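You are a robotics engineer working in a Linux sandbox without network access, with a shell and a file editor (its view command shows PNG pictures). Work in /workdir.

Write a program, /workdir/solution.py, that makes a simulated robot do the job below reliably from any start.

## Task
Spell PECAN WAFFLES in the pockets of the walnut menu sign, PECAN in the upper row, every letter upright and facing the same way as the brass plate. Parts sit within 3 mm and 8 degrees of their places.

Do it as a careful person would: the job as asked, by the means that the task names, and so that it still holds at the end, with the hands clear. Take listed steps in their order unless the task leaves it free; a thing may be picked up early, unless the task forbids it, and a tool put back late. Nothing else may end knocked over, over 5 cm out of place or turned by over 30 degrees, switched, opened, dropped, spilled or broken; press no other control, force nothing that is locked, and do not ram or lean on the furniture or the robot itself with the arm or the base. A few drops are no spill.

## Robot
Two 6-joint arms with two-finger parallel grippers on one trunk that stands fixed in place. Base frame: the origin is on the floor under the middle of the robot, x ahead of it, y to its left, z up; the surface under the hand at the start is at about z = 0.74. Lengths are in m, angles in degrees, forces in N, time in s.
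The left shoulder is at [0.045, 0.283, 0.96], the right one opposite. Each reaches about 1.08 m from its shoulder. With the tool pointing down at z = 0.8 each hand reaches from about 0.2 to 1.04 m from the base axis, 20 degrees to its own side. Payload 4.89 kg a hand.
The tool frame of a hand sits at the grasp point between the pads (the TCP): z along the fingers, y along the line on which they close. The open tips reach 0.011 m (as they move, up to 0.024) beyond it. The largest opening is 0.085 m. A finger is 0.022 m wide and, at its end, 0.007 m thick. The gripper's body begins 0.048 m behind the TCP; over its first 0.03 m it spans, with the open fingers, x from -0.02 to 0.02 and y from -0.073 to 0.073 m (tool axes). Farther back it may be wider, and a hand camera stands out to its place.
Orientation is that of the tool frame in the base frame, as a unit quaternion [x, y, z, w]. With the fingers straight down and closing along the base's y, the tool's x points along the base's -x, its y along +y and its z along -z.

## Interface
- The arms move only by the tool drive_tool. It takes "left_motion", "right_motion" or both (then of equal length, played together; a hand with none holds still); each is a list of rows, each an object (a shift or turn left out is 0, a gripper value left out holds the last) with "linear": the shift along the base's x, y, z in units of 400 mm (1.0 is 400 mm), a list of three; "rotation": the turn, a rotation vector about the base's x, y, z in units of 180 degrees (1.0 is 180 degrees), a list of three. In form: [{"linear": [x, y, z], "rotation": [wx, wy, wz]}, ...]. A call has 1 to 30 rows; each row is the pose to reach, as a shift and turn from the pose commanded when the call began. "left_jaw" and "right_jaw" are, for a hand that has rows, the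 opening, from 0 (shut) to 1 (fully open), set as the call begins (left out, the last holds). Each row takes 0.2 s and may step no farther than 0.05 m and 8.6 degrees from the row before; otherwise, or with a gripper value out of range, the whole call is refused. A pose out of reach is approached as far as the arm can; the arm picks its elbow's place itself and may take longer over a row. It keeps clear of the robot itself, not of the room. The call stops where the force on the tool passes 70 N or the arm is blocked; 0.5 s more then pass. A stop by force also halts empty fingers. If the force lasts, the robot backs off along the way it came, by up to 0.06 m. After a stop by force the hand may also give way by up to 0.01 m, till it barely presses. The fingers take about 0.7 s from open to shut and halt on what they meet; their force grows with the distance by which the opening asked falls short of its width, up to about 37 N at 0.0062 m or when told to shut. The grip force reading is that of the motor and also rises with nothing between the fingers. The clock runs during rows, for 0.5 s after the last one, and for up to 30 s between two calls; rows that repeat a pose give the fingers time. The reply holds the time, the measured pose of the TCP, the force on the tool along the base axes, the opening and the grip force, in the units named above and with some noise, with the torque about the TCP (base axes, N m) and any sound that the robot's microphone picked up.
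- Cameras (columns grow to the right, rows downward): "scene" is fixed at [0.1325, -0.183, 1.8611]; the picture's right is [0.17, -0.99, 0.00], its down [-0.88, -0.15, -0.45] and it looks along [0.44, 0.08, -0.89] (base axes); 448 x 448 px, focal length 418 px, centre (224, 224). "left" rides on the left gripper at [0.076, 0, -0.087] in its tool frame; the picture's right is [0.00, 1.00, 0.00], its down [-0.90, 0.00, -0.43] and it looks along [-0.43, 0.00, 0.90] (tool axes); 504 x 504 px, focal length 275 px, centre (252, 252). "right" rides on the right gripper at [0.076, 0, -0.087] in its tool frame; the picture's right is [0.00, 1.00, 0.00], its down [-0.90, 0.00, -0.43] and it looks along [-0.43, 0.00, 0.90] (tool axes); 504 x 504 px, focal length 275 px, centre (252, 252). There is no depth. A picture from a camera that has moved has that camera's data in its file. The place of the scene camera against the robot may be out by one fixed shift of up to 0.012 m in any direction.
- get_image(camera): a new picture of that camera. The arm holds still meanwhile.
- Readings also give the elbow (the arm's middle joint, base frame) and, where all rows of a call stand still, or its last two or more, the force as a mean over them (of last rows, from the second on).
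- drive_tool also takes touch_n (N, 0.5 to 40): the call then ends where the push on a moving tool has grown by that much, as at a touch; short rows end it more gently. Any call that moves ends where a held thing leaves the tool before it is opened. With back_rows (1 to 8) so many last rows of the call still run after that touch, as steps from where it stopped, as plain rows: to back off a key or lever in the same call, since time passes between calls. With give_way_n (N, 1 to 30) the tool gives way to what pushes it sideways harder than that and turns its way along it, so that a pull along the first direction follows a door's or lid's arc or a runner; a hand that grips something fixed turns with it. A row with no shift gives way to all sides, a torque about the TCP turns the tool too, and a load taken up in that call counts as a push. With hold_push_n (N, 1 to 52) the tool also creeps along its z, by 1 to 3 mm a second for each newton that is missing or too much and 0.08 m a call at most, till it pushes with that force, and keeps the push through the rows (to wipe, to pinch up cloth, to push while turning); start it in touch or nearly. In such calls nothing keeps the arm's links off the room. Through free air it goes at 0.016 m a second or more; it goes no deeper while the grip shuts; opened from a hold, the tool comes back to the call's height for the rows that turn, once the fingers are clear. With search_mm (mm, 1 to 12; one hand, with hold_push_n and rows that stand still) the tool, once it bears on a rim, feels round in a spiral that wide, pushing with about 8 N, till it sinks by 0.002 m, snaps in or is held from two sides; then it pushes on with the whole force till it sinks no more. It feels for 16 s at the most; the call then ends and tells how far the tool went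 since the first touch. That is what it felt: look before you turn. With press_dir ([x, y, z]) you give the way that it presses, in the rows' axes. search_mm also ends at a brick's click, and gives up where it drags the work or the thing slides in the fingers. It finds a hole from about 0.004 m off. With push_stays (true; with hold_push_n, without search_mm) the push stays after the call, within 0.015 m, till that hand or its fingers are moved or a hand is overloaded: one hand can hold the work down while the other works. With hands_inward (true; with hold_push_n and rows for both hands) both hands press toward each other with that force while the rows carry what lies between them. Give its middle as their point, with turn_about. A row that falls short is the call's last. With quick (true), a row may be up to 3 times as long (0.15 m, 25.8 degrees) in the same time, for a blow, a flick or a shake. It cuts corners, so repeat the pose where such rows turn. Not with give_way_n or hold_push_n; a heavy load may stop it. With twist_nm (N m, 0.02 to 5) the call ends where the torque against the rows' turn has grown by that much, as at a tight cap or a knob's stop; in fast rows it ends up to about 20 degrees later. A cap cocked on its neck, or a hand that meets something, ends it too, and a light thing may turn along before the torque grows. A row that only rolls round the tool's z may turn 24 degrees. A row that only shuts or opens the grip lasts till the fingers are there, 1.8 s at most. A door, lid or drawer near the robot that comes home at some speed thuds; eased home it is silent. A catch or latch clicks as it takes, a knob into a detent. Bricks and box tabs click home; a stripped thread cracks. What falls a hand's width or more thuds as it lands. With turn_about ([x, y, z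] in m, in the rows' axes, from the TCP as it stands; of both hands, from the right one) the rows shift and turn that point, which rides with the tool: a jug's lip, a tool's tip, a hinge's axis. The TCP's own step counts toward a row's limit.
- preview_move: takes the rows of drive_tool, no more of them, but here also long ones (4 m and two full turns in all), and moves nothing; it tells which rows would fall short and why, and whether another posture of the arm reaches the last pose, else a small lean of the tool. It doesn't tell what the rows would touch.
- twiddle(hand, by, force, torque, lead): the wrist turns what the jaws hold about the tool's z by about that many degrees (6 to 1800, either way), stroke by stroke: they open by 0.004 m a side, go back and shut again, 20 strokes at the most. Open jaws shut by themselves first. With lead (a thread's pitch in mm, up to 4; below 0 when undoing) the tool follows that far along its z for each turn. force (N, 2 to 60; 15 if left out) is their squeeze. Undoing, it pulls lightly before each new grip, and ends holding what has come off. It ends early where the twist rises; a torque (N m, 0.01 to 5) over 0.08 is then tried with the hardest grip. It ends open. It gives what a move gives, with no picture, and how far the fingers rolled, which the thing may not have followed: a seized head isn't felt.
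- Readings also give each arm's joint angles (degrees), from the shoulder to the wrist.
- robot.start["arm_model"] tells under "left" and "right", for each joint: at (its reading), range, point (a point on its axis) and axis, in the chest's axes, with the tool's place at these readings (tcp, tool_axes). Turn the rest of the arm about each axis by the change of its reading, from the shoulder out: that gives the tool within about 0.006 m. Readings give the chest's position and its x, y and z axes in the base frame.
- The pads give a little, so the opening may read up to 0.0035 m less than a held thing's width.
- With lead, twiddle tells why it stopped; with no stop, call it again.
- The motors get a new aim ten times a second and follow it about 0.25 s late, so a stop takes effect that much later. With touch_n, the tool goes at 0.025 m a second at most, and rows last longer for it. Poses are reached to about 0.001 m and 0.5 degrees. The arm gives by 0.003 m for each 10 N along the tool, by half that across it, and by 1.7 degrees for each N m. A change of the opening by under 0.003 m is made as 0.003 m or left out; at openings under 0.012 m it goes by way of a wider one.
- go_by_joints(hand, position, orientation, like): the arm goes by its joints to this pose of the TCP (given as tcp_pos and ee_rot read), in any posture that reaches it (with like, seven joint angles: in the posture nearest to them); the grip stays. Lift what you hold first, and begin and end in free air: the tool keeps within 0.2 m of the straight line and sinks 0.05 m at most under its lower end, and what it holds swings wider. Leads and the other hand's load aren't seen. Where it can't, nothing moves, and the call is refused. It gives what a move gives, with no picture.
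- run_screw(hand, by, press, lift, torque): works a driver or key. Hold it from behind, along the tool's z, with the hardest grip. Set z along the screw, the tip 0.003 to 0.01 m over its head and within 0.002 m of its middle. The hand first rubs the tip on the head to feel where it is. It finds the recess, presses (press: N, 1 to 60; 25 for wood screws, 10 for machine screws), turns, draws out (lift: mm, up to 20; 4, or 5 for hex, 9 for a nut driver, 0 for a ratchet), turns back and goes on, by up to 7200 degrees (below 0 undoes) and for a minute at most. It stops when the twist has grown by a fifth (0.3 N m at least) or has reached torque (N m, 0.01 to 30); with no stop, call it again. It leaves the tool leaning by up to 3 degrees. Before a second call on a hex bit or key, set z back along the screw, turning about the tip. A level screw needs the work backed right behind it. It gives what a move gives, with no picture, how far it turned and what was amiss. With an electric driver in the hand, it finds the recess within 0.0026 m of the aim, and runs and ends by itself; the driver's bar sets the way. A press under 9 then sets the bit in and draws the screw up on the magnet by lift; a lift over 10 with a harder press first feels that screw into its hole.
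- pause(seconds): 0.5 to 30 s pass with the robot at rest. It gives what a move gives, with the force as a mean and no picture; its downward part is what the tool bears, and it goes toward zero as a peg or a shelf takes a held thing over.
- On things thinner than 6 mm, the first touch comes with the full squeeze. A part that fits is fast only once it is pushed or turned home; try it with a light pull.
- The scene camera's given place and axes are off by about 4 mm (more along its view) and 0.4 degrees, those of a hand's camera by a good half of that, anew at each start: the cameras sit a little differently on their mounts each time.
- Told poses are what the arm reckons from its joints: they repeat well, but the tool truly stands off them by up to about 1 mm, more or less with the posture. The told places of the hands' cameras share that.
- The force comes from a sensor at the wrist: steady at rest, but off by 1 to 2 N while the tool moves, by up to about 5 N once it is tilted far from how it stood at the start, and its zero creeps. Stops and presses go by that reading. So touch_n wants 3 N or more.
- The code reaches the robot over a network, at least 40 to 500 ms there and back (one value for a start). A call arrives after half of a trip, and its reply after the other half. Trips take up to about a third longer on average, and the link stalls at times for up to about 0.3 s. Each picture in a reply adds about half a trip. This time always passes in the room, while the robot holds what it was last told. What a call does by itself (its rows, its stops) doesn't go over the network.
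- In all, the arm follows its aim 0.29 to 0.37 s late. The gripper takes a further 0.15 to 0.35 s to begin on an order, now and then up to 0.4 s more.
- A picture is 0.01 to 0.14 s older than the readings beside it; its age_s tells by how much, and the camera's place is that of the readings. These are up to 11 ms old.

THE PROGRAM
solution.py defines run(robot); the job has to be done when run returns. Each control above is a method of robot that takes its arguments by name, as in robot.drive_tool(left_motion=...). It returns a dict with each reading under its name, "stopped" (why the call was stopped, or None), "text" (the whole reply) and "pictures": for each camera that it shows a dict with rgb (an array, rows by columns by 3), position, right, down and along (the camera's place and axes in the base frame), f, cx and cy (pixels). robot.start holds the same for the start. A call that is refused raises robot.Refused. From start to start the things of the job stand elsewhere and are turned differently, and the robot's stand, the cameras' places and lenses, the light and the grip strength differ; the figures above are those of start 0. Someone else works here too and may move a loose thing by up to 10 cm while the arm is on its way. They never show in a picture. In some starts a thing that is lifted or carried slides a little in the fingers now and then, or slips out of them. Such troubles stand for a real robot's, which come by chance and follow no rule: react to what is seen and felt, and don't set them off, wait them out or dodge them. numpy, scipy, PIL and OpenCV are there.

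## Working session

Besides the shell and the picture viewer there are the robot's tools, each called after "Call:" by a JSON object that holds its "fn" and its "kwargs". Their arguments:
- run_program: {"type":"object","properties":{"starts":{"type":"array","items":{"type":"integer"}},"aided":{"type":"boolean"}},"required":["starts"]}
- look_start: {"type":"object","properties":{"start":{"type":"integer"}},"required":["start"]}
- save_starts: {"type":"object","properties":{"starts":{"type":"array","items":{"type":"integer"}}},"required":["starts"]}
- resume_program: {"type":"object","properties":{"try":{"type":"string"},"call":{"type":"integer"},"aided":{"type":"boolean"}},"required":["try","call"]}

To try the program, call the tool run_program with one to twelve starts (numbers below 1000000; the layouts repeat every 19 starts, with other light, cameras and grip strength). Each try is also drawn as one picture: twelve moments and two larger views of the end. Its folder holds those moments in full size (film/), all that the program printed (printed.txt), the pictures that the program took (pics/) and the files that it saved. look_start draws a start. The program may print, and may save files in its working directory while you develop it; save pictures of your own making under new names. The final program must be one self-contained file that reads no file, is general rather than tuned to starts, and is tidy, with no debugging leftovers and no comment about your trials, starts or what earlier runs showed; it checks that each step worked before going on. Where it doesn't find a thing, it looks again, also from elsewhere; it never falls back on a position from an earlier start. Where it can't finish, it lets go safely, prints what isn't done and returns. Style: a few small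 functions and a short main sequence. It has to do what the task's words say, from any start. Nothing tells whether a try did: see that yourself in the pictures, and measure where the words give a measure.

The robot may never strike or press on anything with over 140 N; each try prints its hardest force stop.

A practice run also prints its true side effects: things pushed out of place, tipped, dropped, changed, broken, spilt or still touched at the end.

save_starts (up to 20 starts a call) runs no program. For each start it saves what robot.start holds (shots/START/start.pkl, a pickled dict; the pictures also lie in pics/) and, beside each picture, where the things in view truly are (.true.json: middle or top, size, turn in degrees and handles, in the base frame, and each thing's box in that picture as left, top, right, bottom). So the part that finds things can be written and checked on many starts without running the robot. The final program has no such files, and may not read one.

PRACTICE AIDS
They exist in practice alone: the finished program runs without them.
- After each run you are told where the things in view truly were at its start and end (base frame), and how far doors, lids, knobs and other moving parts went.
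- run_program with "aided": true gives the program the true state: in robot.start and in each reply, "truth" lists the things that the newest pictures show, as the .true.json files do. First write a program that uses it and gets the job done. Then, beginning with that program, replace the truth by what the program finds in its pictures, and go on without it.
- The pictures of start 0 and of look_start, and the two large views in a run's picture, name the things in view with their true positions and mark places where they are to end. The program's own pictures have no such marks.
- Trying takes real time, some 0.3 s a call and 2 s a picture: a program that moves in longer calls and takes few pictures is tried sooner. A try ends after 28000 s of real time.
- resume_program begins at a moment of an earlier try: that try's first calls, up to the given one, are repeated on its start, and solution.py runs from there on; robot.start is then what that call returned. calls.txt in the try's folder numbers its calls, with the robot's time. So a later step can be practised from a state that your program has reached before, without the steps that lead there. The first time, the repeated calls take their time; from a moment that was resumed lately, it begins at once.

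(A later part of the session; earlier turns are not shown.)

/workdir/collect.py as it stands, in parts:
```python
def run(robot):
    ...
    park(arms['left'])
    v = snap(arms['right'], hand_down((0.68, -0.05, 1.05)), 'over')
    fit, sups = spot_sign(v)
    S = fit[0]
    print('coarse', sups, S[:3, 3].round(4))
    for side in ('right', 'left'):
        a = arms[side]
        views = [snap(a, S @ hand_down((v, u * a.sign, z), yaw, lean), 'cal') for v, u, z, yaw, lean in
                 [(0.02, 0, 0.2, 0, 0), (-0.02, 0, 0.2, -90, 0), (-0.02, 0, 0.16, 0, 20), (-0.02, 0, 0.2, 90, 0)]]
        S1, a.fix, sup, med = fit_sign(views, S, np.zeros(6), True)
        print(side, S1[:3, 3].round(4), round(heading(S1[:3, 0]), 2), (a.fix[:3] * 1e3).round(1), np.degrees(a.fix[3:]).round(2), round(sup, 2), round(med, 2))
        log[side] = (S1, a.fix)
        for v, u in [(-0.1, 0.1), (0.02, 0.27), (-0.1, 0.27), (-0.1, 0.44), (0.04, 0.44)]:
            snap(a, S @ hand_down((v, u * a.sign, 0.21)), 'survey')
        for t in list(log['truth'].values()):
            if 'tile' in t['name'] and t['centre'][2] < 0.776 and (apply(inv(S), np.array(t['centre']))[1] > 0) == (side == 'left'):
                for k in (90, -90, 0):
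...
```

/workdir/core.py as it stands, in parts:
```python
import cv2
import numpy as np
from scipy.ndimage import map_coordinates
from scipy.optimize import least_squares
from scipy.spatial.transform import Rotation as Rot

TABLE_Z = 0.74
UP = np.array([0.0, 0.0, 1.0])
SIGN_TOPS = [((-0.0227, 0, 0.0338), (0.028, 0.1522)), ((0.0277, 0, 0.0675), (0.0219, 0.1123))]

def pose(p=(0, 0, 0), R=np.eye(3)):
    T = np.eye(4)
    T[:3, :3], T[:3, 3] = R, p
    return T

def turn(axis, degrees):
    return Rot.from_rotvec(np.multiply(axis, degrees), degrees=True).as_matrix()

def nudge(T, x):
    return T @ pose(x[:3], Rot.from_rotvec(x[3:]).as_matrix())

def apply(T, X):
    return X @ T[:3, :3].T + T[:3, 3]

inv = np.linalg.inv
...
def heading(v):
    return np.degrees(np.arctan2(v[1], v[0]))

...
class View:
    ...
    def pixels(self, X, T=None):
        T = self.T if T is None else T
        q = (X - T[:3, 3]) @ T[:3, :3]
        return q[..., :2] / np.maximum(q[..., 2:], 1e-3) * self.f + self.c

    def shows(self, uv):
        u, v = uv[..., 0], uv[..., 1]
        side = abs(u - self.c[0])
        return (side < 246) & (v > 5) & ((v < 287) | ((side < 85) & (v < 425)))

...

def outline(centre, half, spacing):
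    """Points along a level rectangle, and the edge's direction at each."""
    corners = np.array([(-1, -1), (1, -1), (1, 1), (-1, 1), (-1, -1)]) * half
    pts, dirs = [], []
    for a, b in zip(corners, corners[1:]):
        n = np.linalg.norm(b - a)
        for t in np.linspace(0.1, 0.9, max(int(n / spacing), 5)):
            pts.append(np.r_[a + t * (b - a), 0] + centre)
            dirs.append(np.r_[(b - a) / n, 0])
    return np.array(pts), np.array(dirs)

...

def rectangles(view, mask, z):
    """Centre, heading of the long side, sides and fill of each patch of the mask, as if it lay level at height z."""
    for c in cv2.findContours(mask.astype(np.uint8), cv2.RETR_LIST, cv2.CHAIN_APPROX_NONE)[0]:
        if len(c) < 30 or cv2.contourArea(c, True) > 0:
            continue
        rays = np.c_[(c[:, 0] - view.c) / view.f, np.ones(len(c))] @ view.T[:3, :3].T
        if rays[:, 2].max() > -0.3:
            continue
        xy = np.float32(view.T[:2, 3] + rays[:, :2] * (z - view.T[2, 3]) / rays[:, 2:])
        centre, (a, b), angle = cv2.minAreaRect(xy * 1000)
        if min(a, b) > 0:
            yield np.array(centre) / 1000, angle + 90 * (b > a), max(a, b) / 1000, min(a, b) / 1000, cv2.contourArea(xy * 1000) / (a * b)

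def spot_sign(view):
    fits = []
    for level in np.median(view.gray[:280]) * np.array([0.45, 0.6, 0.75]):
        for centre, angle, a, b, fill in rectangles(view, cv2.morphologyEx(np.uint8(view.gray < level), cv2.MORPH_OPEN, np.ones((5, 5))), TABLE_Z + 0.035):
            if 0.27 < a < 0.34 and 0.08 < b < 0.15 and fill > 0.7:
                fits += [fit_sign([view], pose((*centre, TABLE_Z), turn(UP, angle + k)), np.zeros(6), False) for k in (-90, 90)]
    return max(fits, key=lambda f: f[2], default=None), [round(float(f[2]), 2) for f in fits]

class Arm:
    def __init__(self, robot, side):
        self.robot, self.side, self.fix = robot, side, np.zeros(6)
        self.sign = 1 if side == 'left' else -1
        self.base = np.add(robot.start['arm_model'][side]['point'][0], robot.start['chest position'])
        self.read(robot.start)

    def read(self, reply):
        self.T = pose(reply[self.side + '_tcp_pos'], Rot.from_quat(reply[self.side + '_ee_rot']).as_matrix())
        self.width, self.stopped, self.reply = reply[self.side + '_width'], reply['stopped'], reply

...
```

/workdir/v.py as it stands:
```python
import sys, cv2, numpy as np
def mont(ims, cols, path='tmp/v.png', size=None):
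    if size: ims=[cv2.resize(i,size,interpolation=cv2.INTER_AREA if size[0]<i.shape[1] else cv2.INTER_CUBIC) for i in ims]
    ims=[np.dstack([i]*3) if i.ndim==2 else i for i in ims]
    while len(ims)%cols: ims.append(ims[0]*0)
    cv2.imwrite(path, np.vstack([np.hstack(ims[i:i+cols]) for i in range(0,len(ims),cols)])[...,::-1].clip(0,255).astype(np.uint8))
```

View /workdir/tmp/v.png

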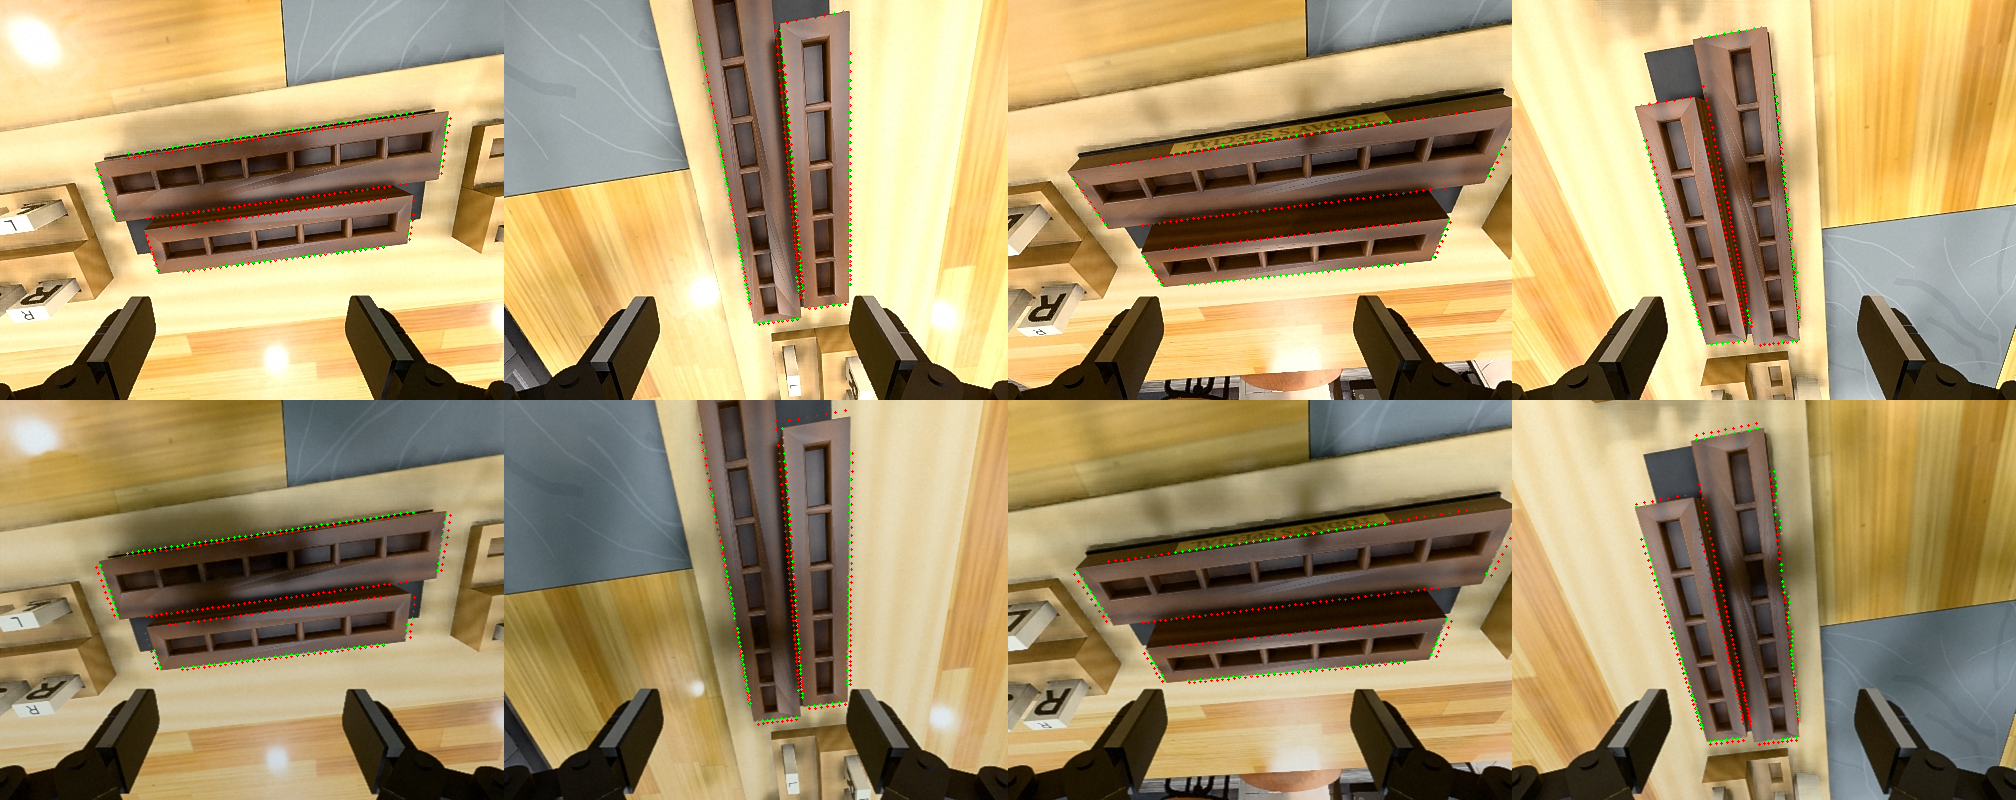

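```bash
cd /workdir; python3 - <<'E'
s=open('core.py').read()
a=s.index('def outline'); b=s.index('def rectangles')
s=s[:a]+'''def box(x, y, z):
    """A box as its pose and half sides, from its limits in millimetres."""
    limits = np.array([x, y, z]) / 1000
    return pose(limits.mean(1)), np.diff(limits)[:, 0] / 2

SIGN = [box((-52.4, 51.6), (-154, 154), (8, 12)), box((-50.6, 5.6), (-152.2, 152.2), (12, 34)), box((5.6, 49.6), (-112.2, 112.2), (12, 68))]

def edges(half, spacing):
    """Points along the twelve edges of a box, with the normals of the two faces that meet at each."""
    rows = []
    for k in range(3):
        along, a, b = np.roll(np.eye(3), -k, 0)
        for sa, sb in product((-1, 1), repeat=2):
            for t in np.linspace(-0.8, 0.8, max(int(1.6 * half[k] / spacing), 2)):
                rows.append(((t * along + sa * a + sb * b) * half, sa * a, sb * b))
    return np.array(rows).transpose(1, 0, 2)

def hidden(eye, X, boxes, beyond=1.0):
    """Which of the points lie behind one of the boxes."""
    hit = np.zeros(X.shape[:-1], bool)
    for T, half in boxes:
        o = (eye - T[:3, 3]) @ T[:3, :3]
        d = (X - eye) @ T[:3, :3] + 1e-12
        t1, t2 = (-half - o) / d, (half - o) / d
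        enter, leave = np.minimum(t1, t2).max(-1), np.maximum(t1, t2).min(-1)
        hit |= (enter < leave) & (enter < beyond) & (leave > 0)
    return hit

def find_edges(view, X, along, outward, reach, polarity):
    """For points on a model's edges: the nearby picture edge, its outward normal and its contrast."""
    uv = view.pixels(X)
    n = (view.pixels(X + 0.002 * along) - uv)[:, ::-1] * (1, -1)
    n *= (np.sign((n * (view.pixels(X + 0.002 * outward) - uv)).sum(1)) / np.linalg.norm(n, axis=1))[:, None]
    s = np.arange(-reach - 0.75, reach + 0.76, 0.25)
    line = map_coordinates(view.gray, (uv[:, None] + n[:, None] * s[:, None]).T[::-1], order=1, mode='nearest').T
    g, s = polarity * (line[:, 6:] - line[:, :-6]), s[3:-3]
    peak = (g * (1 - 0.3 * (s / reach) ** 2)).argmax(1)
    top = g[np.arange(len(g)), peak]
    w = np.clip(g - 0.6 * top[:, None], 1e-9, None) * (abs(s - s[peak, None]) <= 1.5)
    return uv + n * ((w * s).sum(1) / w.sum(1))[:, None], n, top * (abs(s[peak]) < reach - 0.1)

def robust_step(misfit, offset, sigma, scale):
    """The change that best cancels the pixel misfit while offset + change stays within about sigma."""
    r = misfit(np.zeros(len(sigma)))
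    J = np.array([(misfit(1e-5 * e) - r) / 1e-5 for e in np.eye(len(sigma))]).T
    x, stiff = np.zeros(len(sigma)), 1 / np.square(sigma)
    for _ in range(4):
        w = 1 / (1 + ((r + J @ x) / scale) ** 2) ** 2
        x = -np.linalg.solve(J.T @ (w[:, None] * J) + np.diag(stiff), J.T @ (w * r) + stiff * offset)
    return x

def silhouette(eye, boxes):
    parts = []
    for T, half in boxes:
        X, a, b = edges(half, 0.004)
        X = apply(T, X)
        keep = ((a * (eye - X)).sum(1) * (b * (eye - X)).sum(1) < 0) & ~hidden(eye, X + 0.0005 * (a + b), boxes, np.inf)
        parts.append(np.array([X, np.cross(a, b), a + b])[:, keep])
    return np.concatenate(parts, 1)

def fit_sign(views, T, fix, calibrate):
    level = lambda x: np.r_[x[:3], 0, 0, x[3]]
    sigma = np.r_[1, 1, 0.002, 1, [0.004] * 3, [0.008] * 3] if calibrate else np.r_[1, 1, 1e-6, 1, [1e-7] * 6]
    rims = [silhouette(apply(inv(T), v.T[:3, 3]), SIGN) for v in views]
    for reach in (14, 10, 7, 5, 3, 2, 2):
        found = []
        for v, (X, along, out) in zip(views, rims):
            v.T = nudge(v.told, fix)
            uv, n, contrast = find_edges(v, apply(T, X), along @ T[:3, :3].T, out @ T[:3, :3].T, reach, 1)
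            ok = v.shows(uv) & (contrast > 12)
            found.append((v, X[ok], uv[ok], n[ok]))

        def misfit(x):
            return np.concatenate([((v.pixels(apply(nudge(T, level(x)), X), nudge(v.told, fix + x[4:])) - uv) * n).sum(1) for v, X, uv, n in found])
        x = robust_step(misfit, np.r_[0, 0, T[2, 3] - TABLE_Z, 0, fix] * calibrate, sigma, reach / 3)
        T, fix = nudge(T, level(x)), fix + x[4:]
    r = abs(misfit(np.zeros(10)))
    return T, fix, (r < 1).sum() / sum(v.shows(v.pixels(apply(T, X))).sum() + 1 for v, (X, _, _) in zip(views, rims)), np.median(r)

'''+s[b:]
s=s.replace("import cv2\n","from itertools import product\n\nimport cv2\n").replace("from scipy.optimize import least_squares\n","")
s=s.replace("SIGN_TOPS = [((-0.0227, 0, 0.0338), (0.028, 0.1522)), ((0.0277, 0, 0.0675), (0.0219, 0.1123))]\n","")
open('core.py','w').write(s)
E
cat > t4.py <<'E'
from core import *; import core; from v import mont; import pickle,time
L=pickle.load(open('runs/005_start3/log.pkl','rb'))
v=View(L['pics'][0][2]); f,s=spot_sign(v); S=f[0]; print(s,S[:3,3],heading(S[:3,0]))
sets=[[View(p[2]) for p in L['pics'] if p[0]==side and p[1]=='cal'] for side in ('right','left')]
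S0=[S,S,pose((.706,-.037,.74))]
sets.append([View(s[1]['pictures']['right']) for s in pickle.load(open('runs/004_start1/shots.pkl','rb'))[:8]])
for V,S in zip(sets,S0):
    t=time.time()
    S1,fix,sup,med=fit_sign(V,S,np.zeros(6),True); print(S1[:3,3].round(4),heading(S1[:3,0]),(fix[:3]*1e3).round(1),np.degrees(fix[3:]).round(2),sup,med,time.time()-t)
    # residual per edge
    R={}
    for v in V:
        v.T=nudge(v.told,fix)
        X,al,out=silhouette(apply(inv(S1),v.T[:3,3]),SIGN)
        uv,n,g=find_edges(v,apply(S1,X),al@S1[:3,:3].T,out@S1[:3,:3].T,3,1)
        r=((uv-v.pixels(apply(S1,X)))*n).sum(1); ok=v.shows(uv)&(g>12)
        for x,a,o,rr in zip(X[ok],al[ok],out[ok],r[ok]): R.setdefault(tuple((x*(1-abs(a))*1e3).round().astype(int).tolist()),[]).append(rr)
    print({k:(len(r),round(float(np.median(r)),2)) for k,r in sorted(R.items()) if len(r)>12})
E
python3 t4.py
```

```text
[0.99, 0.37] [ 0.62565993 -0.01914065  0.73999998] 7.642693174135576
[ 0.6262 -0.0169  0.7413] 7.365258851968906 [ 0.3  0.7 -2. ] [-0.11  0.15  0.28] 0.9832775919732442 0.1143991859332562 0.05832386016845703
{(-52, 0, 8): (122, -0.04), (-52, 0, 12): (61, 0.08), (-51, 0, 34): (60, -0.05), (0, -154, 12): (21, -0.05), (0, -152, 34): (44, 0.03), (0, -112, 68): (22, 0.06), (0, 112, 68): (22, 0.09), (0, 152, 34): (24, 0.09), (0, 154, 12): (14, 0.0), (50, 0, 68): (176, -0.05)}
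[ 0.6262 -0.017   0.7416] 7.464487203446373 [ 0.4  2.1 -7.7] [-0.04 -0.08 -0.1 ] 0.9566666666666667 0.14546692912101283 0.060082197189331055
{(-52, 0, 8): (122, -0.09), (-52, 0, 12): (53, 0.3), (-51, 0, 34): (59, -0.05), (0, -154, 12): (21, 0.03), (0, -152, 34): (44, 0.02), (0, -112, 68): (22, 0.07), (0, 112, 68): (22, 0.06), (0, 152, 34): (29, 0.11), (0, 154, 12): (14, -0.05), (50, 0, 68): (176, -0.07)}
[ 0.7066 -0.0363  0.7398] 0.8033611250433013 [ 1.1 -2.   0.2] [-0.02 -0.17  0.18] 0.9813559322033898 0.11963550940653286 0.11346626281738281
{(-52, 0, 8): (244, 0.0), (-51, -152, 0): (14, 0.04), (-51, 0, 34): (240, -0.03), (-51, 152, 0): (13, -0.09), (0, -154, 12): (41, -0.02), (0, -152, 34): (77, 0.05), (0, -112, 68): (26, -0.01), (0, 112, 68): (30, 0.2), (0, 152, 34): (63, 0.17), (0, 154, 12): (33, 0.09), (50, 0, 68): (280, -0.05), (52, 0, 8): (61, -0.05)}
```

```bash
cd /workdir; sed -i 's/\[0.004\] \* 3, \[0.008\] \* 3\]/0.004, 0.004, 0.008, [0.008] * 3]/' core.py
sed -i 's/\[(0.02, 0, 0.2, 0, 0), (-0.02, 0, 0.2, -90, 0), (-0.02, 0, 0.16, 0, 20), (-0.02, 0, 0.2, 90, 0)\]/[(0, 0, 0.19, -90, 0), (0, -0.03 * a.sign, 0.2, -90, 25), (0.03, 0, 0.16, 0, 0), (-0.04, 0, 0.15, 0, 30), (0, -0.03 * a.sign, 0.2, 90, 25), (0, 0, 0.19, 90, 0)]/' collect.py
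cat core.py collect.py > solution.py
```

```text
(no output)
```

Call:
{"fn": "run_program", "kwargs": {"starts": [19,20,21,22], "aided": true}}

```text
start 19: the program ran to its end; ended at 168 s after 85 calls; force stops 0; side effects: none; picture: runs/006_start19/film.png
truly, at the start (base frame, m): letter a tile middle [0.702, 0.313, 0.747], turned -146.0 degrees; letter a tile middle [0.635, 0.192, 0.775], turned -166.0 degrees; letter c tile middle [0.584, 0.324, 0.747], turned -164.0 degrees; letter e tile middle [0.753, 0.222, 0.809], turned -97.0 degrees; letter e tile middle [0.746, 0.166, 0.809], turned -97.0 degrees; letter f tile middle [0.739, 0.111, 0.809], turned -97.0 degrees; letter f tile middle [0.731, 0.055, 0.809], turned -97.0 degrees; letter l tile middle [0.545, -0.351, 0.775], turned -117.0 degrees; letter n tile middle [0.479, -0.617, 0.747], turned -28.0 degrees; letter p tile middle [0.465, -0.419, 0.747], turned 76.0 degrees; letter s tile middle [0.668, -0.439, 0.809], turned -97.0 degrees; letter w tile middle [0.654, -0.55, 0.809], turned -97.0 degrees; letter r tile middle [0.675, -0.383, 0.809], turned -97.0 degrees; letter b tile middle [0.667, 0.12, 0.781], turned -97.0 degrees; left letter holder middle [0.707, 0.143, 0.77], turned -97.0 degrees; walnut menu sign middle [0.645, -0.157, 0.778], turned -97.0 degrees
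truly, at the end (base frame, m): letter a tile middle [0.702, 0.313, 0.747], turned -146.0 degrees; letter a tile middle [0.635, 0.192, 0.775], turned -166.0 degrees; letter c tile middle [0.584, 0.324, 0.747], turned -164.0 degrees; letter e tile middle [0.753, 0.222, 0.809], turned -97.0 degrees; letter e tile middle [0.746, 0.166, 0.809], turned -97.0 degrees; letter f tile middle [0.739, 0.111, 0.809], turned -97.0 degrees; letter f tile middle [0.731, 0.055, 0.809], turned -97.0 degrees; letter l tile middle [0.545, -0.351, 0.775], turned -117.0 degrees; letter n tile middle [0.479, -0.617, 0.747], turned -28.0 degrees; letter p tile middle [0.465, -0.419, 0.747], turned 76.0 degrees; letter s tile middle [0.668, -0.439, 0.809], turned -97.0 degrees; letter w tile middle [0.654, -0.55, 0.809], turned -97.0 degrees; letter o tile middle [0.59, -0.485, 0.781], turned -97.0 degrees; letter t tile middle [0.661, -0.494, 0.809], turned -97.0 degrees; letter r tile middle [0.675, -0.383, 0.809], turned -97.0 degrees; right letter holder middle [0.63, -0.462, 0.77], turned -97.0 degrees
coarse [0.86, 0.48, 0.86, 0.48] [ 0.648  -0.1568  0.74  ]
right [ 0.6462 -0.1567  0.7412] -7.33 [ 1.4  0.8 -3.1] [ 0.13 -0.09  0.25] 0.96 0.15
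off cal [-0.8  3.5  4.8]
left [ 0.646  -0.1573  0.7414] -7.51 [0.5 1.1 2.9] [-0.04 -0.02  0.08] 0.97 0.19
off survey [-0.7 -0.4 -0.7]

start 20: the program crashed; ended at 5 s after 3 calls; force stops 0; side effects: none; picture: runs/006_start20/film.png
truly, at the start (base frame, m): letter a tile middle [0.701, 0.445, 0.747], turned 165.0 degrees; letter a tile middle [0.767, 0.407, 0.767], turned -4.0 degrees; letter c tile middle [0.657, 0.301, 0.775], turned 94.0 degrees; letter e tile middle [0.758, 0.353, 0.809], turned -89.0 degrees; letter e tile middle [0.759, 0.297, 0.809], turned -89.0 degrees; letter f tile middle [0.76, 0.241, 0.809], turned -89.0 degrees; letter f tile middle [0.761, 0.185, 0.809], turned -89.0 degrees; letter l tile middle [0.697, -0.258, 0.781], turned -89.0 degrees; letter n tile middle [0.63, -0.292, 0.775], turned 110.0 degrees; letter p tile middle [0.59, -0.39, 0.757], turned -27.0 degrees; letter s tile middle [0.77, -0.313, 0.809], turned -89.0 degrees; letter w tile middle [0.772, -0.425, 0.809], turned -89.0 degrees; letter r tile middle [0.769, -0.257, 0.809], turned -89.0 degrees; walnut menu sign middle [0.706, -0.037, 0.778], turned -89.0 degrees; letter b tile middle [0.688, 0.24, 0.781], turned -89.0 degrees; sign board middle [0.749, -0.036, 0.744], turned -89.0 degrees
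truly, at the end (base frame, m): letter a tile middle [0.701, 0.445, 0.747], turned 165.0 degrees; letter a tile middle [0.767, 0.407, 0.767], turned -4.0 degrees; letter c tile middle [0.657, 0.301, 0.775], turned 94.0 degrees; letter e tile middle [0.758, 0.353, 0.809], turned -89.0 degrees; letter e tile middle [0.759, 0.297, 0.809], turned -89.0 degrees; letter f tile middle [0.76, 0.241, 0.809], turned -89.0 degrees; letter f tile middle [0.761, 0.185, 0.809], turned -89.0 degrees; letter l tile middle [0.697, -0.258, 0.781], turned -89.0 degrees; letter n tile middle [0.63, -0.292, 0.775], turned 110.0 degrees; letter p tile middle [0.59, -0.39, 0.757], turned -27.0 degrees; letter s tile middle [0.77, -0.313, 0.809], turned -89.0 degrees; letter w tile middle [0.772, -0.425, 0.809], turned -89.0 degrees; walnut menu sign middle [0.706, -0.037, 0.778], turned -89.0 degrees; sign board middle [0.749, -0.036, 0.744], turned -89.0 degrees; letter r tile middle [0.769, -0.257, 0.809], turned -89.0 degrees; letter b tile middle [0.688, 0.24, 0.781], turned -89.0 degrees
Traceback (most recent call last):
  File "solution.py", line 218, in run
    S = fit[0]
        ~~~^^^
TypeError: 'NoneType' object is not subscriptable

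start 21: the program ran to its end; ended at 196 s after 90 calls; force stops 0; side effects: none; picture: runs/006_start21/film.png
truly, at the start (base frame, m): letter a tile middle [0.558, 0.244, 0.775], turned 71.0 degrees; letter a tile middle [0.561, 0.316, 0.775], turned -64.0 degrees; letter c tile middle [0.665, 0.454, 0.747], turned -149.0 degrees; letter e tile middle [0.679, 0.379, 0.809], turned -95.0 degrees; letter e tile middle [0.675, 0.324, 0.809], turned -95.0 degrees; letter f tile middle [0.67, 0.268, 0.809], turned -95.0 degrees; letter f tile middle [0.666, 0.212, 0.809], turned -95.0 degrees; letter l tile middle [0.559, -0.223, 0.781], turned -95.0 degrees; letter n tile middle [0.465, -0.235, 0.767], turned -17.0 degrees; letter p tile middle [0.541, -0.467, 0.767], turned 70.0 degrees; letter s tile middle [0.626, -0.284, 0.809], turned -95.0 degrees; letter w tile middle [0.617, -0.396, 0.809], turned -95.0 degrees; left letter holder middle [0.637, 0.299, 0.77], turned -95.0 degrees; letter b tile middle [0.598, 0.273, 0.781], turned -95.0 degrees; letter r tile middle [0.631, -0.229, 0.809], turned -95.0 degrees; letter t tile middle [0.622, -0.34, 0.809], turned -95.0 degrees
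truly, at the end (base frame, m): letter a tile middle [0.558, 0.244, 0.775], turned 71.0 degrees; letter a tile middle [0.561, 0.316, 0.775], turned -64.0 degrees; letter c tile middle [0.665, 0.454, 0.747], turned -149.0 degrees; letter e tile middle [0.679, 0.379, 0.809], turned -95.0 degrees; letter e tile middle [0.675, 0.324, 0.809], turned -95.0 degrees; letter f tile middle [0.67, 0.268, 0.809], turned -95.0 degrees; letter f tile middle [0.666, 0.212, 0.809], turned -95.0 degrees; letter l tile middle [0.559, -0.223, 0.781], turned -95.0 degrees; letter n tile middle [0.465, -0.235, 0.767], turned -17.0 degrees; letter p tile middle [0.541, -0.467, 0.767], turned 70.0 degrees; letter s tile middle [0.626, -0.284, 0.809], turned -95.0 degrees; letter w tile middle [0.617, -0.396, 0.809], turned -95.0 degrees; letter o tile middle [0.55, -0.335, 0.781], turned -95.0 degrees; letter t tile middle [0.622, -0.34, 0.809], turned -95.0 degrees; right letter holder middle [0.589, -0.31, 0.77], turned -95.0 degrees; letter b tile middle [0.598, 0.273, 0.781], turned -95.0 degrees
coarse [0.56, 0.64, 0.56, 0.64] [ 5.88e-01 -5.00e-04  7.40e-01]
right [0.5857 0.0013 0.7379] 175.35 [-1.3  6.3 -0.9] [-0.44  0.06  0.31] 0.28 0.28
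off survey [-74.1   0.6   0.9]
off survey [-74.  169.8   0.4]
off survey [ 63.8 167.    1.8]
off close [ 0.3  0.8 -1.1]
off close [140.3 -57.1   1.1]
off close [ -56.7 -139.6    0.3]
off cal [-0.7  0.1  1.2]
left [ 0.5962 -0.0017  0.7394] 176.07 [ 0.7 -8.8 -0.5] [ 0.21 -0.09 -0.61] 0.36 0.18
off survey [-40.6  -0.9   0.9]
off survey [ -40.9 -169.     0.5]
off survey [  93.7 -163.2    0.7]
off close [ 77.8 -62.4   1.2]
off close [-76.4  61.2   0.9]

start 22: the program ran to its end; ended at 132 s after 76 calls; force stops 0; side effects: none; picture: runs/006_start22/film.png
truly, at the start (base frame, m): letter a tile middle [0.54, 0.227, 0.775], turned 165.0 degrees; letter a tile middle [0.572, 0.464, 0.747], turned -177.0 degrees; letter c tile middle [0.515, 0.385, 0.775], turned -27.0 degrees; letter e tile middle [0.632, 0.376, 0.809], turned -82.0 degrees; letter e tile middle [0.64, 0.321, 0.809], turned -82.0 degrees; letter f tile middle [0.647, 0.265, 0.809], turned -82.0 degrees; letter f tile middle [0.654, 0.21, 0.809], turned -82.0 degrees; letter l tile middle [0.641, -0.238, 0.781], turned -82.0 degrees; letter n tile middle [0.601, -0.47, 0.767], turned -159.0 degrees; letter p tile middle [0.619, -0.361, 0.775], turned -169.0 degrees; letter s tile middle [0.72, -0.284, 0.809], turned -82.0 degrees; letter w tile middle [0.735, -0.395, 0.809], turned -82.0 degrees; letter b tile middle [0.576, 0.256, 0.781], turned -82.0 degrees; left letter holder middle [0.608, 0.288, 0.77], turned -82.0 degrees; walnut menu sign middle [0.626, -0.017, 0.778], turned -82.0 degrees; letter r tile middle [0.713, -0.228, 0.809], turned -82.0 degrees
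truly, at the end (base frame, m): letter a tile middle [0.54, 0.227, 0.775], turned 165.0 degrees; letter a tile middle [0.572, 0.464, 0.747], turned -177.0 degrees; letter c tile middle [0.515, 0.385, 0.775], turned -27.0 degrees; letter e tile middle [0.632, 0.376, 0.809], turned -82.0 degrees; letter e tile middle [0.64, 0.321, 0.809], turned -82.0 degrees; letter f tile middle [0.647, 0.265, 0.809], turned -82.0 degrees; letter f tile middle [0.654, 0.21, 0.809], turned -82.0 degrees; letter l tile middle [0.641, -0.238, 0.781], turned -82.0 degrees; letter n tile middle [0.601, -0.47, 0.767], turned -159.0 degrees; letter p tile middle [0.619, -0.361, 0.775], turned -169.0 degrees; letter s tile middle [0.72, -0.284, 0.809], turned -82.0 degrees; letter w tile middle [0.735, -0.395, 0.809], turned -82.0 degrees; letter o tile middle [0.656, -0.349, 0.781], turned -82.0 degrees; letter b tile middle [0.576, 0.256, 0.781], turned -82.0 degrees; left letter holder middle [0.608, 0.288, 0.77], turned -82.0 degrees; letter t tile middle [0.727, -0.339, 0.809], turned -82.0 degrees
coarse [0.9, 0.36] [ 0.6273 -0.0153  0.74  ]
off cal [ 0.9  0.  -0.7]
right [ 0.6263 -0.0169  0.7404] 7.33 [ 1.   0.7 -3. ] [ 0.08 -0.2  -0.  ] 0.97 0.18
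off survey [-1.   0.  -0.3]
off close [ 0.7 -0.8  0.1]
left [ 0.6266 -0.0169  0.7409] 7.33 [ 0.6  2.2 -0.1] [ 0.01 -0.12  0.18] 0.97 0.14
off close [ 1.1  0.1 -0.2]
```

```bash
cd /workdir; cat > t4.py <<'E'
from core import *; import core; from v import mont; import pickle,time,json,glob
def load(f):
    p=json.load(open(f[:-4]+'.json')); p['rgb']=cv2.imread(f)[...,::-1].copy(); return p
V=[View(load(f'runs/006_start{s}/pics/003_right.png')) for s in (20,21)]
mont([v.rgb[:330] for v in V]+[np.uint8(sum((v.gray<np.median(v.gray[:280])*k)*80 for k in (.45,.6,.75)))[:330] for v in V],2)
E
python3 t4.py
```

```text
Traceback (most recent call last):
  File "/workdir/t4.py", line 4, in <module>
    V=[View(load(f'runs/006_start{s}/pics/003_right.png')) for s in (20,21)]
            ~~~~^^^^^^^^^^^^^^^^^^^^^^^^^^^^^^^^^^^^^^^^^
  File "/workdir/t4.py", line 3, in load
    p=json.load(open(f[:-4]+'.json')); p['rgb']=cv2.imread(f)[...,::-1].copy(); return p
                ~~~~^^^^^^^^^^^^^^^^
FileNotFoundError: [Errno 2] No such file or directory: 'runs/006_start21/pics/003_right.json'
```

View /workdir/tmp/v.png

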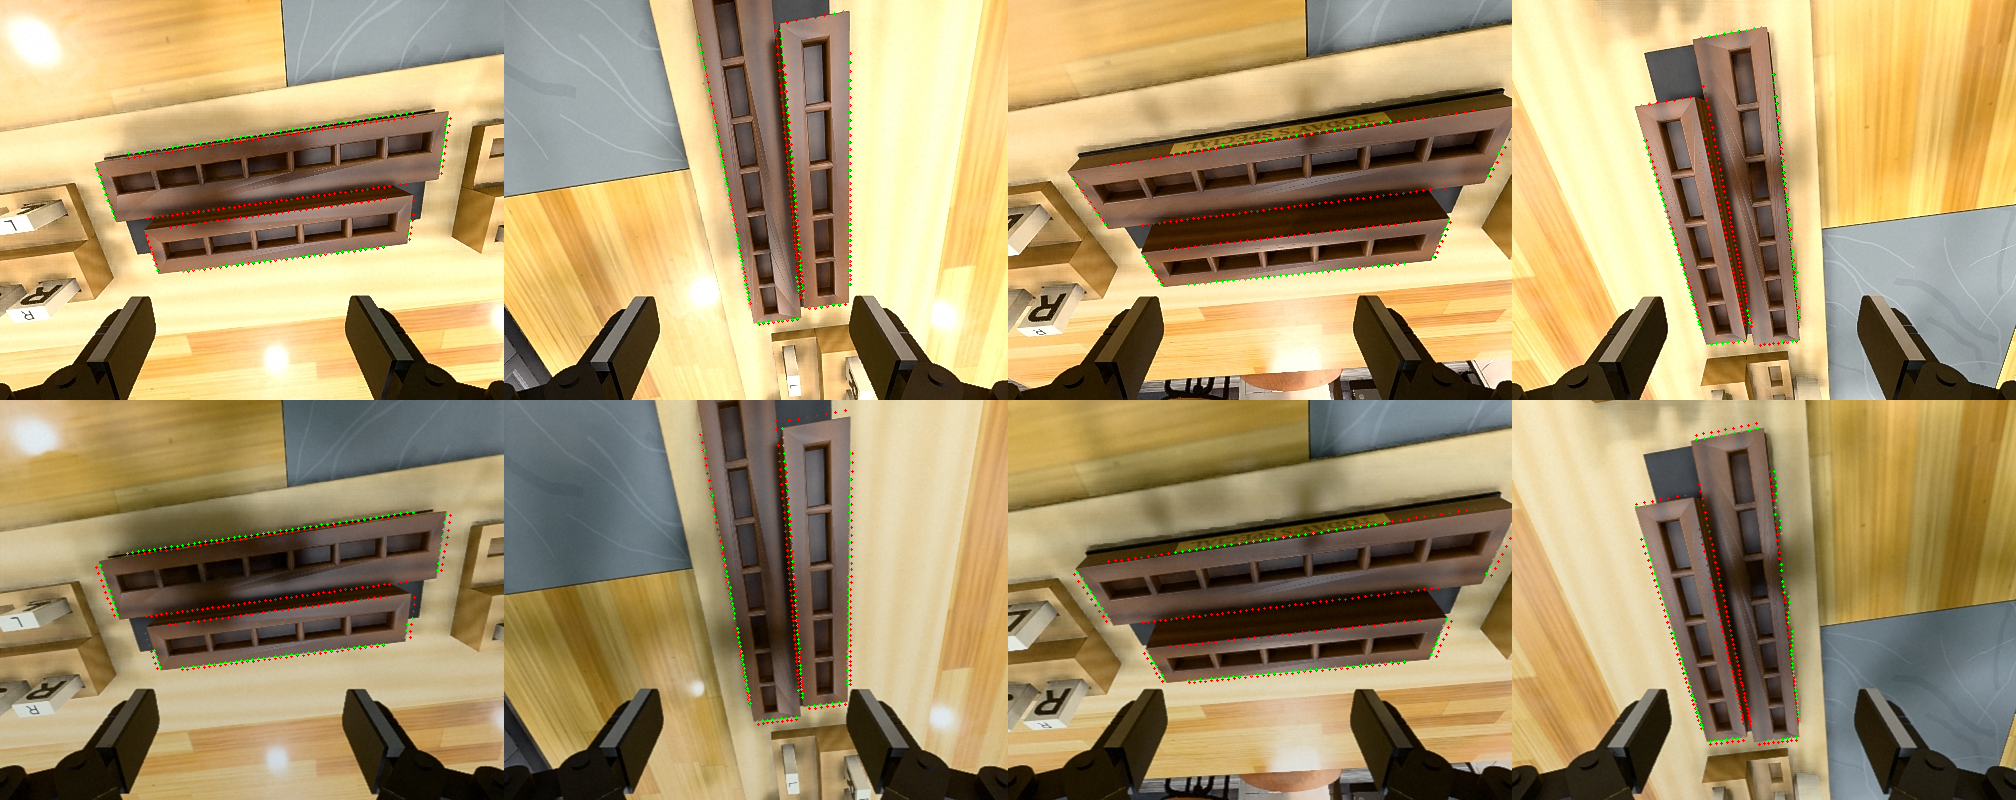

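```bash
cd /workdir; cat >> v.py <<'E'
import json, glob
def load(f):
    p=json.load(open(f[:-4]+'.json')); p['rgb']=cv2.imread(f)[...,::-1].copy(); return p
E
cat > t4.py <<'E'
from core import *; import core; from v import *; import pickle,time,json,glob
V=[View(load(sorted(glob.glob(f'runs/006_start{s}/pics/*_right.png'))[1])) for s in (20,21)]
mont([v.rgb[:300] for v in V]+[np.uint8(sum((v.gray<np.median(v.gray[:280])*k)*80 for k in (.45,.6,.75)))[:300] for v in V],2)
E
rm tmp/v.png; python3 t4.py
```

```text
(no output)
```

View /workdir/tmp/v.png

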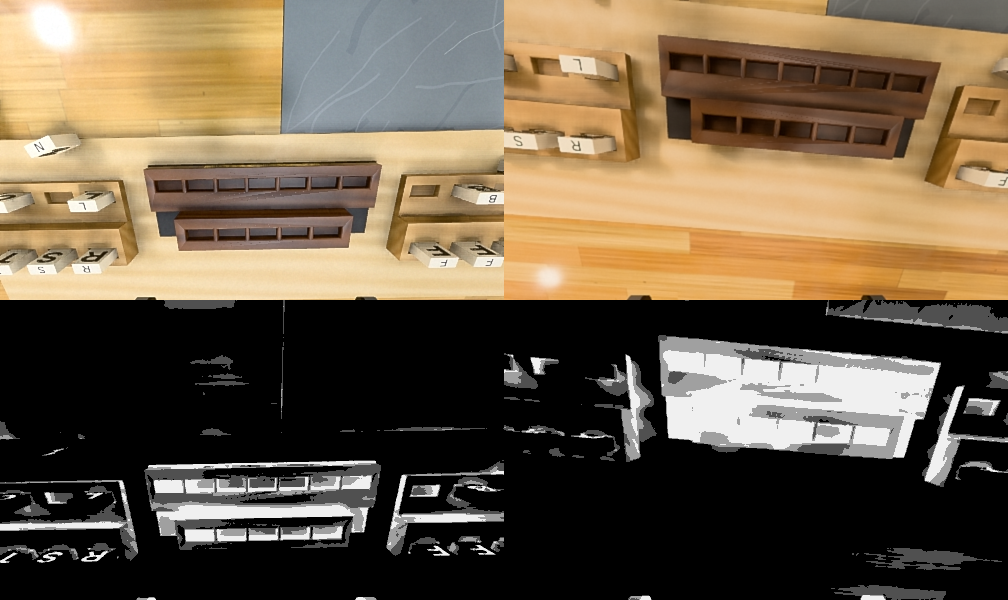

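```bash
cd /workdir; python3 - <<'E'
s=open('core.py').read()
a=s.index('def spot_sign'); b=s.index('class Arm')
s=s[:a]+'''def spot_sign(view):
    fits = []
    green = cv2.medianBlur(np.ascontiguousarray(view.rgb[..., 1]), 7)
    for level in range(40, 200, 15):
        for centre, angle, a, b, fill in rectangles(view, green < level, TABLE_Z + 0.035):
            if 0.28 < a < 0.33 and 0.08 < b < 0.15 and fill > 0.7:
                fits += [fit_sign([view], pose((*centre, TABLE_Z), turn(UP, angle + k)), np.zeros(6), True) for k in (-90, 90)]
                view.T = view.told
    return max(fits, key=lambda f: f[2], default=None), [round(float(f[2]), 2) for f in fits]

'''+s[b:]
open('core.py','w').write(s)
E
cat > t4.py <<'E'
from core import *; import core; from v import *; import pickle,time,json,glob
for s in (19,20,21,22):
    f,sc=spot_sign(View(load(sorted(glob.glob(f'runs/006_start{s}/pics/*_right.png'))[1]))); print(s,sc,f[0][:3,3].round(4),heading(f[0][:3,0]).round(1))
for s in range(19):
    f,sc=spot_sign(View(load(f'shots/{s}/pics/000_right.png')))
    if f: print(s,sc,f[0][:3,3].round(4),heading(f[0][:3,0]).round(1))
E
python3 t4.py; cat core.py collect.py > solution.py
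```

```text
19 [0.98, 0.76, 0.98, 0.76, 0.98, 0.8, 0.98, 0.81] [ 0.6471 -0.158   0.7399] -7.0
20 [0.99, 0.77, 0.99, 0.77, 0.99, 0.77, 0.99, 0.77, 0.99, 0.77] [ 0.7071 -0.0351  0.7399] 1.1
21 [0.99, 0.85, 0.99, 0.85, 0.99, 0.85, 0.99, 0.85] [ 0.5879 -0.0033  0.7403] -4.4
22 [0.99, 0.51, 0.99, 0.72, 0.99, 0.5, 0.99, 0.73, 0.99, 0.73] [ 0.629  -0.0169  0.7398] 7.5
0 [0.94, 0.81, 0.94, 0.81, 0.94, 0.81] [ 0.6468 -0.1577  0.7399] -7.4
1 [1.0, 0.82, 1.0, 0.82, 1.0, 0.82] [ 0.7081 -0.0379  0.74  ] 1.1
2 [0.86, 0.76, 0.86, 0.76, 0.86, 0.76, 0.86, 0.76, 0.89, 0.76] [ 0.5907 -0.0031  0.74  ] -4.5
3 [0.99, 0.75, 0.99, 0.75, 0.99, 0.75, 0.99, 0.75] [ 0.626  -0.0183  0.7398] 7.7
4 [0.99, 0.77, 0.99, 0.77, 0.99, 0.77] [0.6111 0.0637 0.7397] 3.2
5 [0.99, 0.77, 0.99, 0.77, 0.99, 0.77] [0.6193 0.0453 0.7401] -2.7
6 [0.98, 0.78, 0.98, 0.78, 0.98, 0.78, 0.98, 0.78] [0.6473 0.0009 0.7398] -6.4
11 [0.98, 0.76, 0.98, 0.76, 0.98, 0.76] [ 0.6603 -0.1529  0.7398] -6.1
12 [0.98, 0.88, 0.98, 0.56, 0.99, 0.88] [ 0.6601 -0.2035  0.7399] -11.1
18 [0.99, 0.76] [ 0.632  -0.1814  0.7396] -12.0
```

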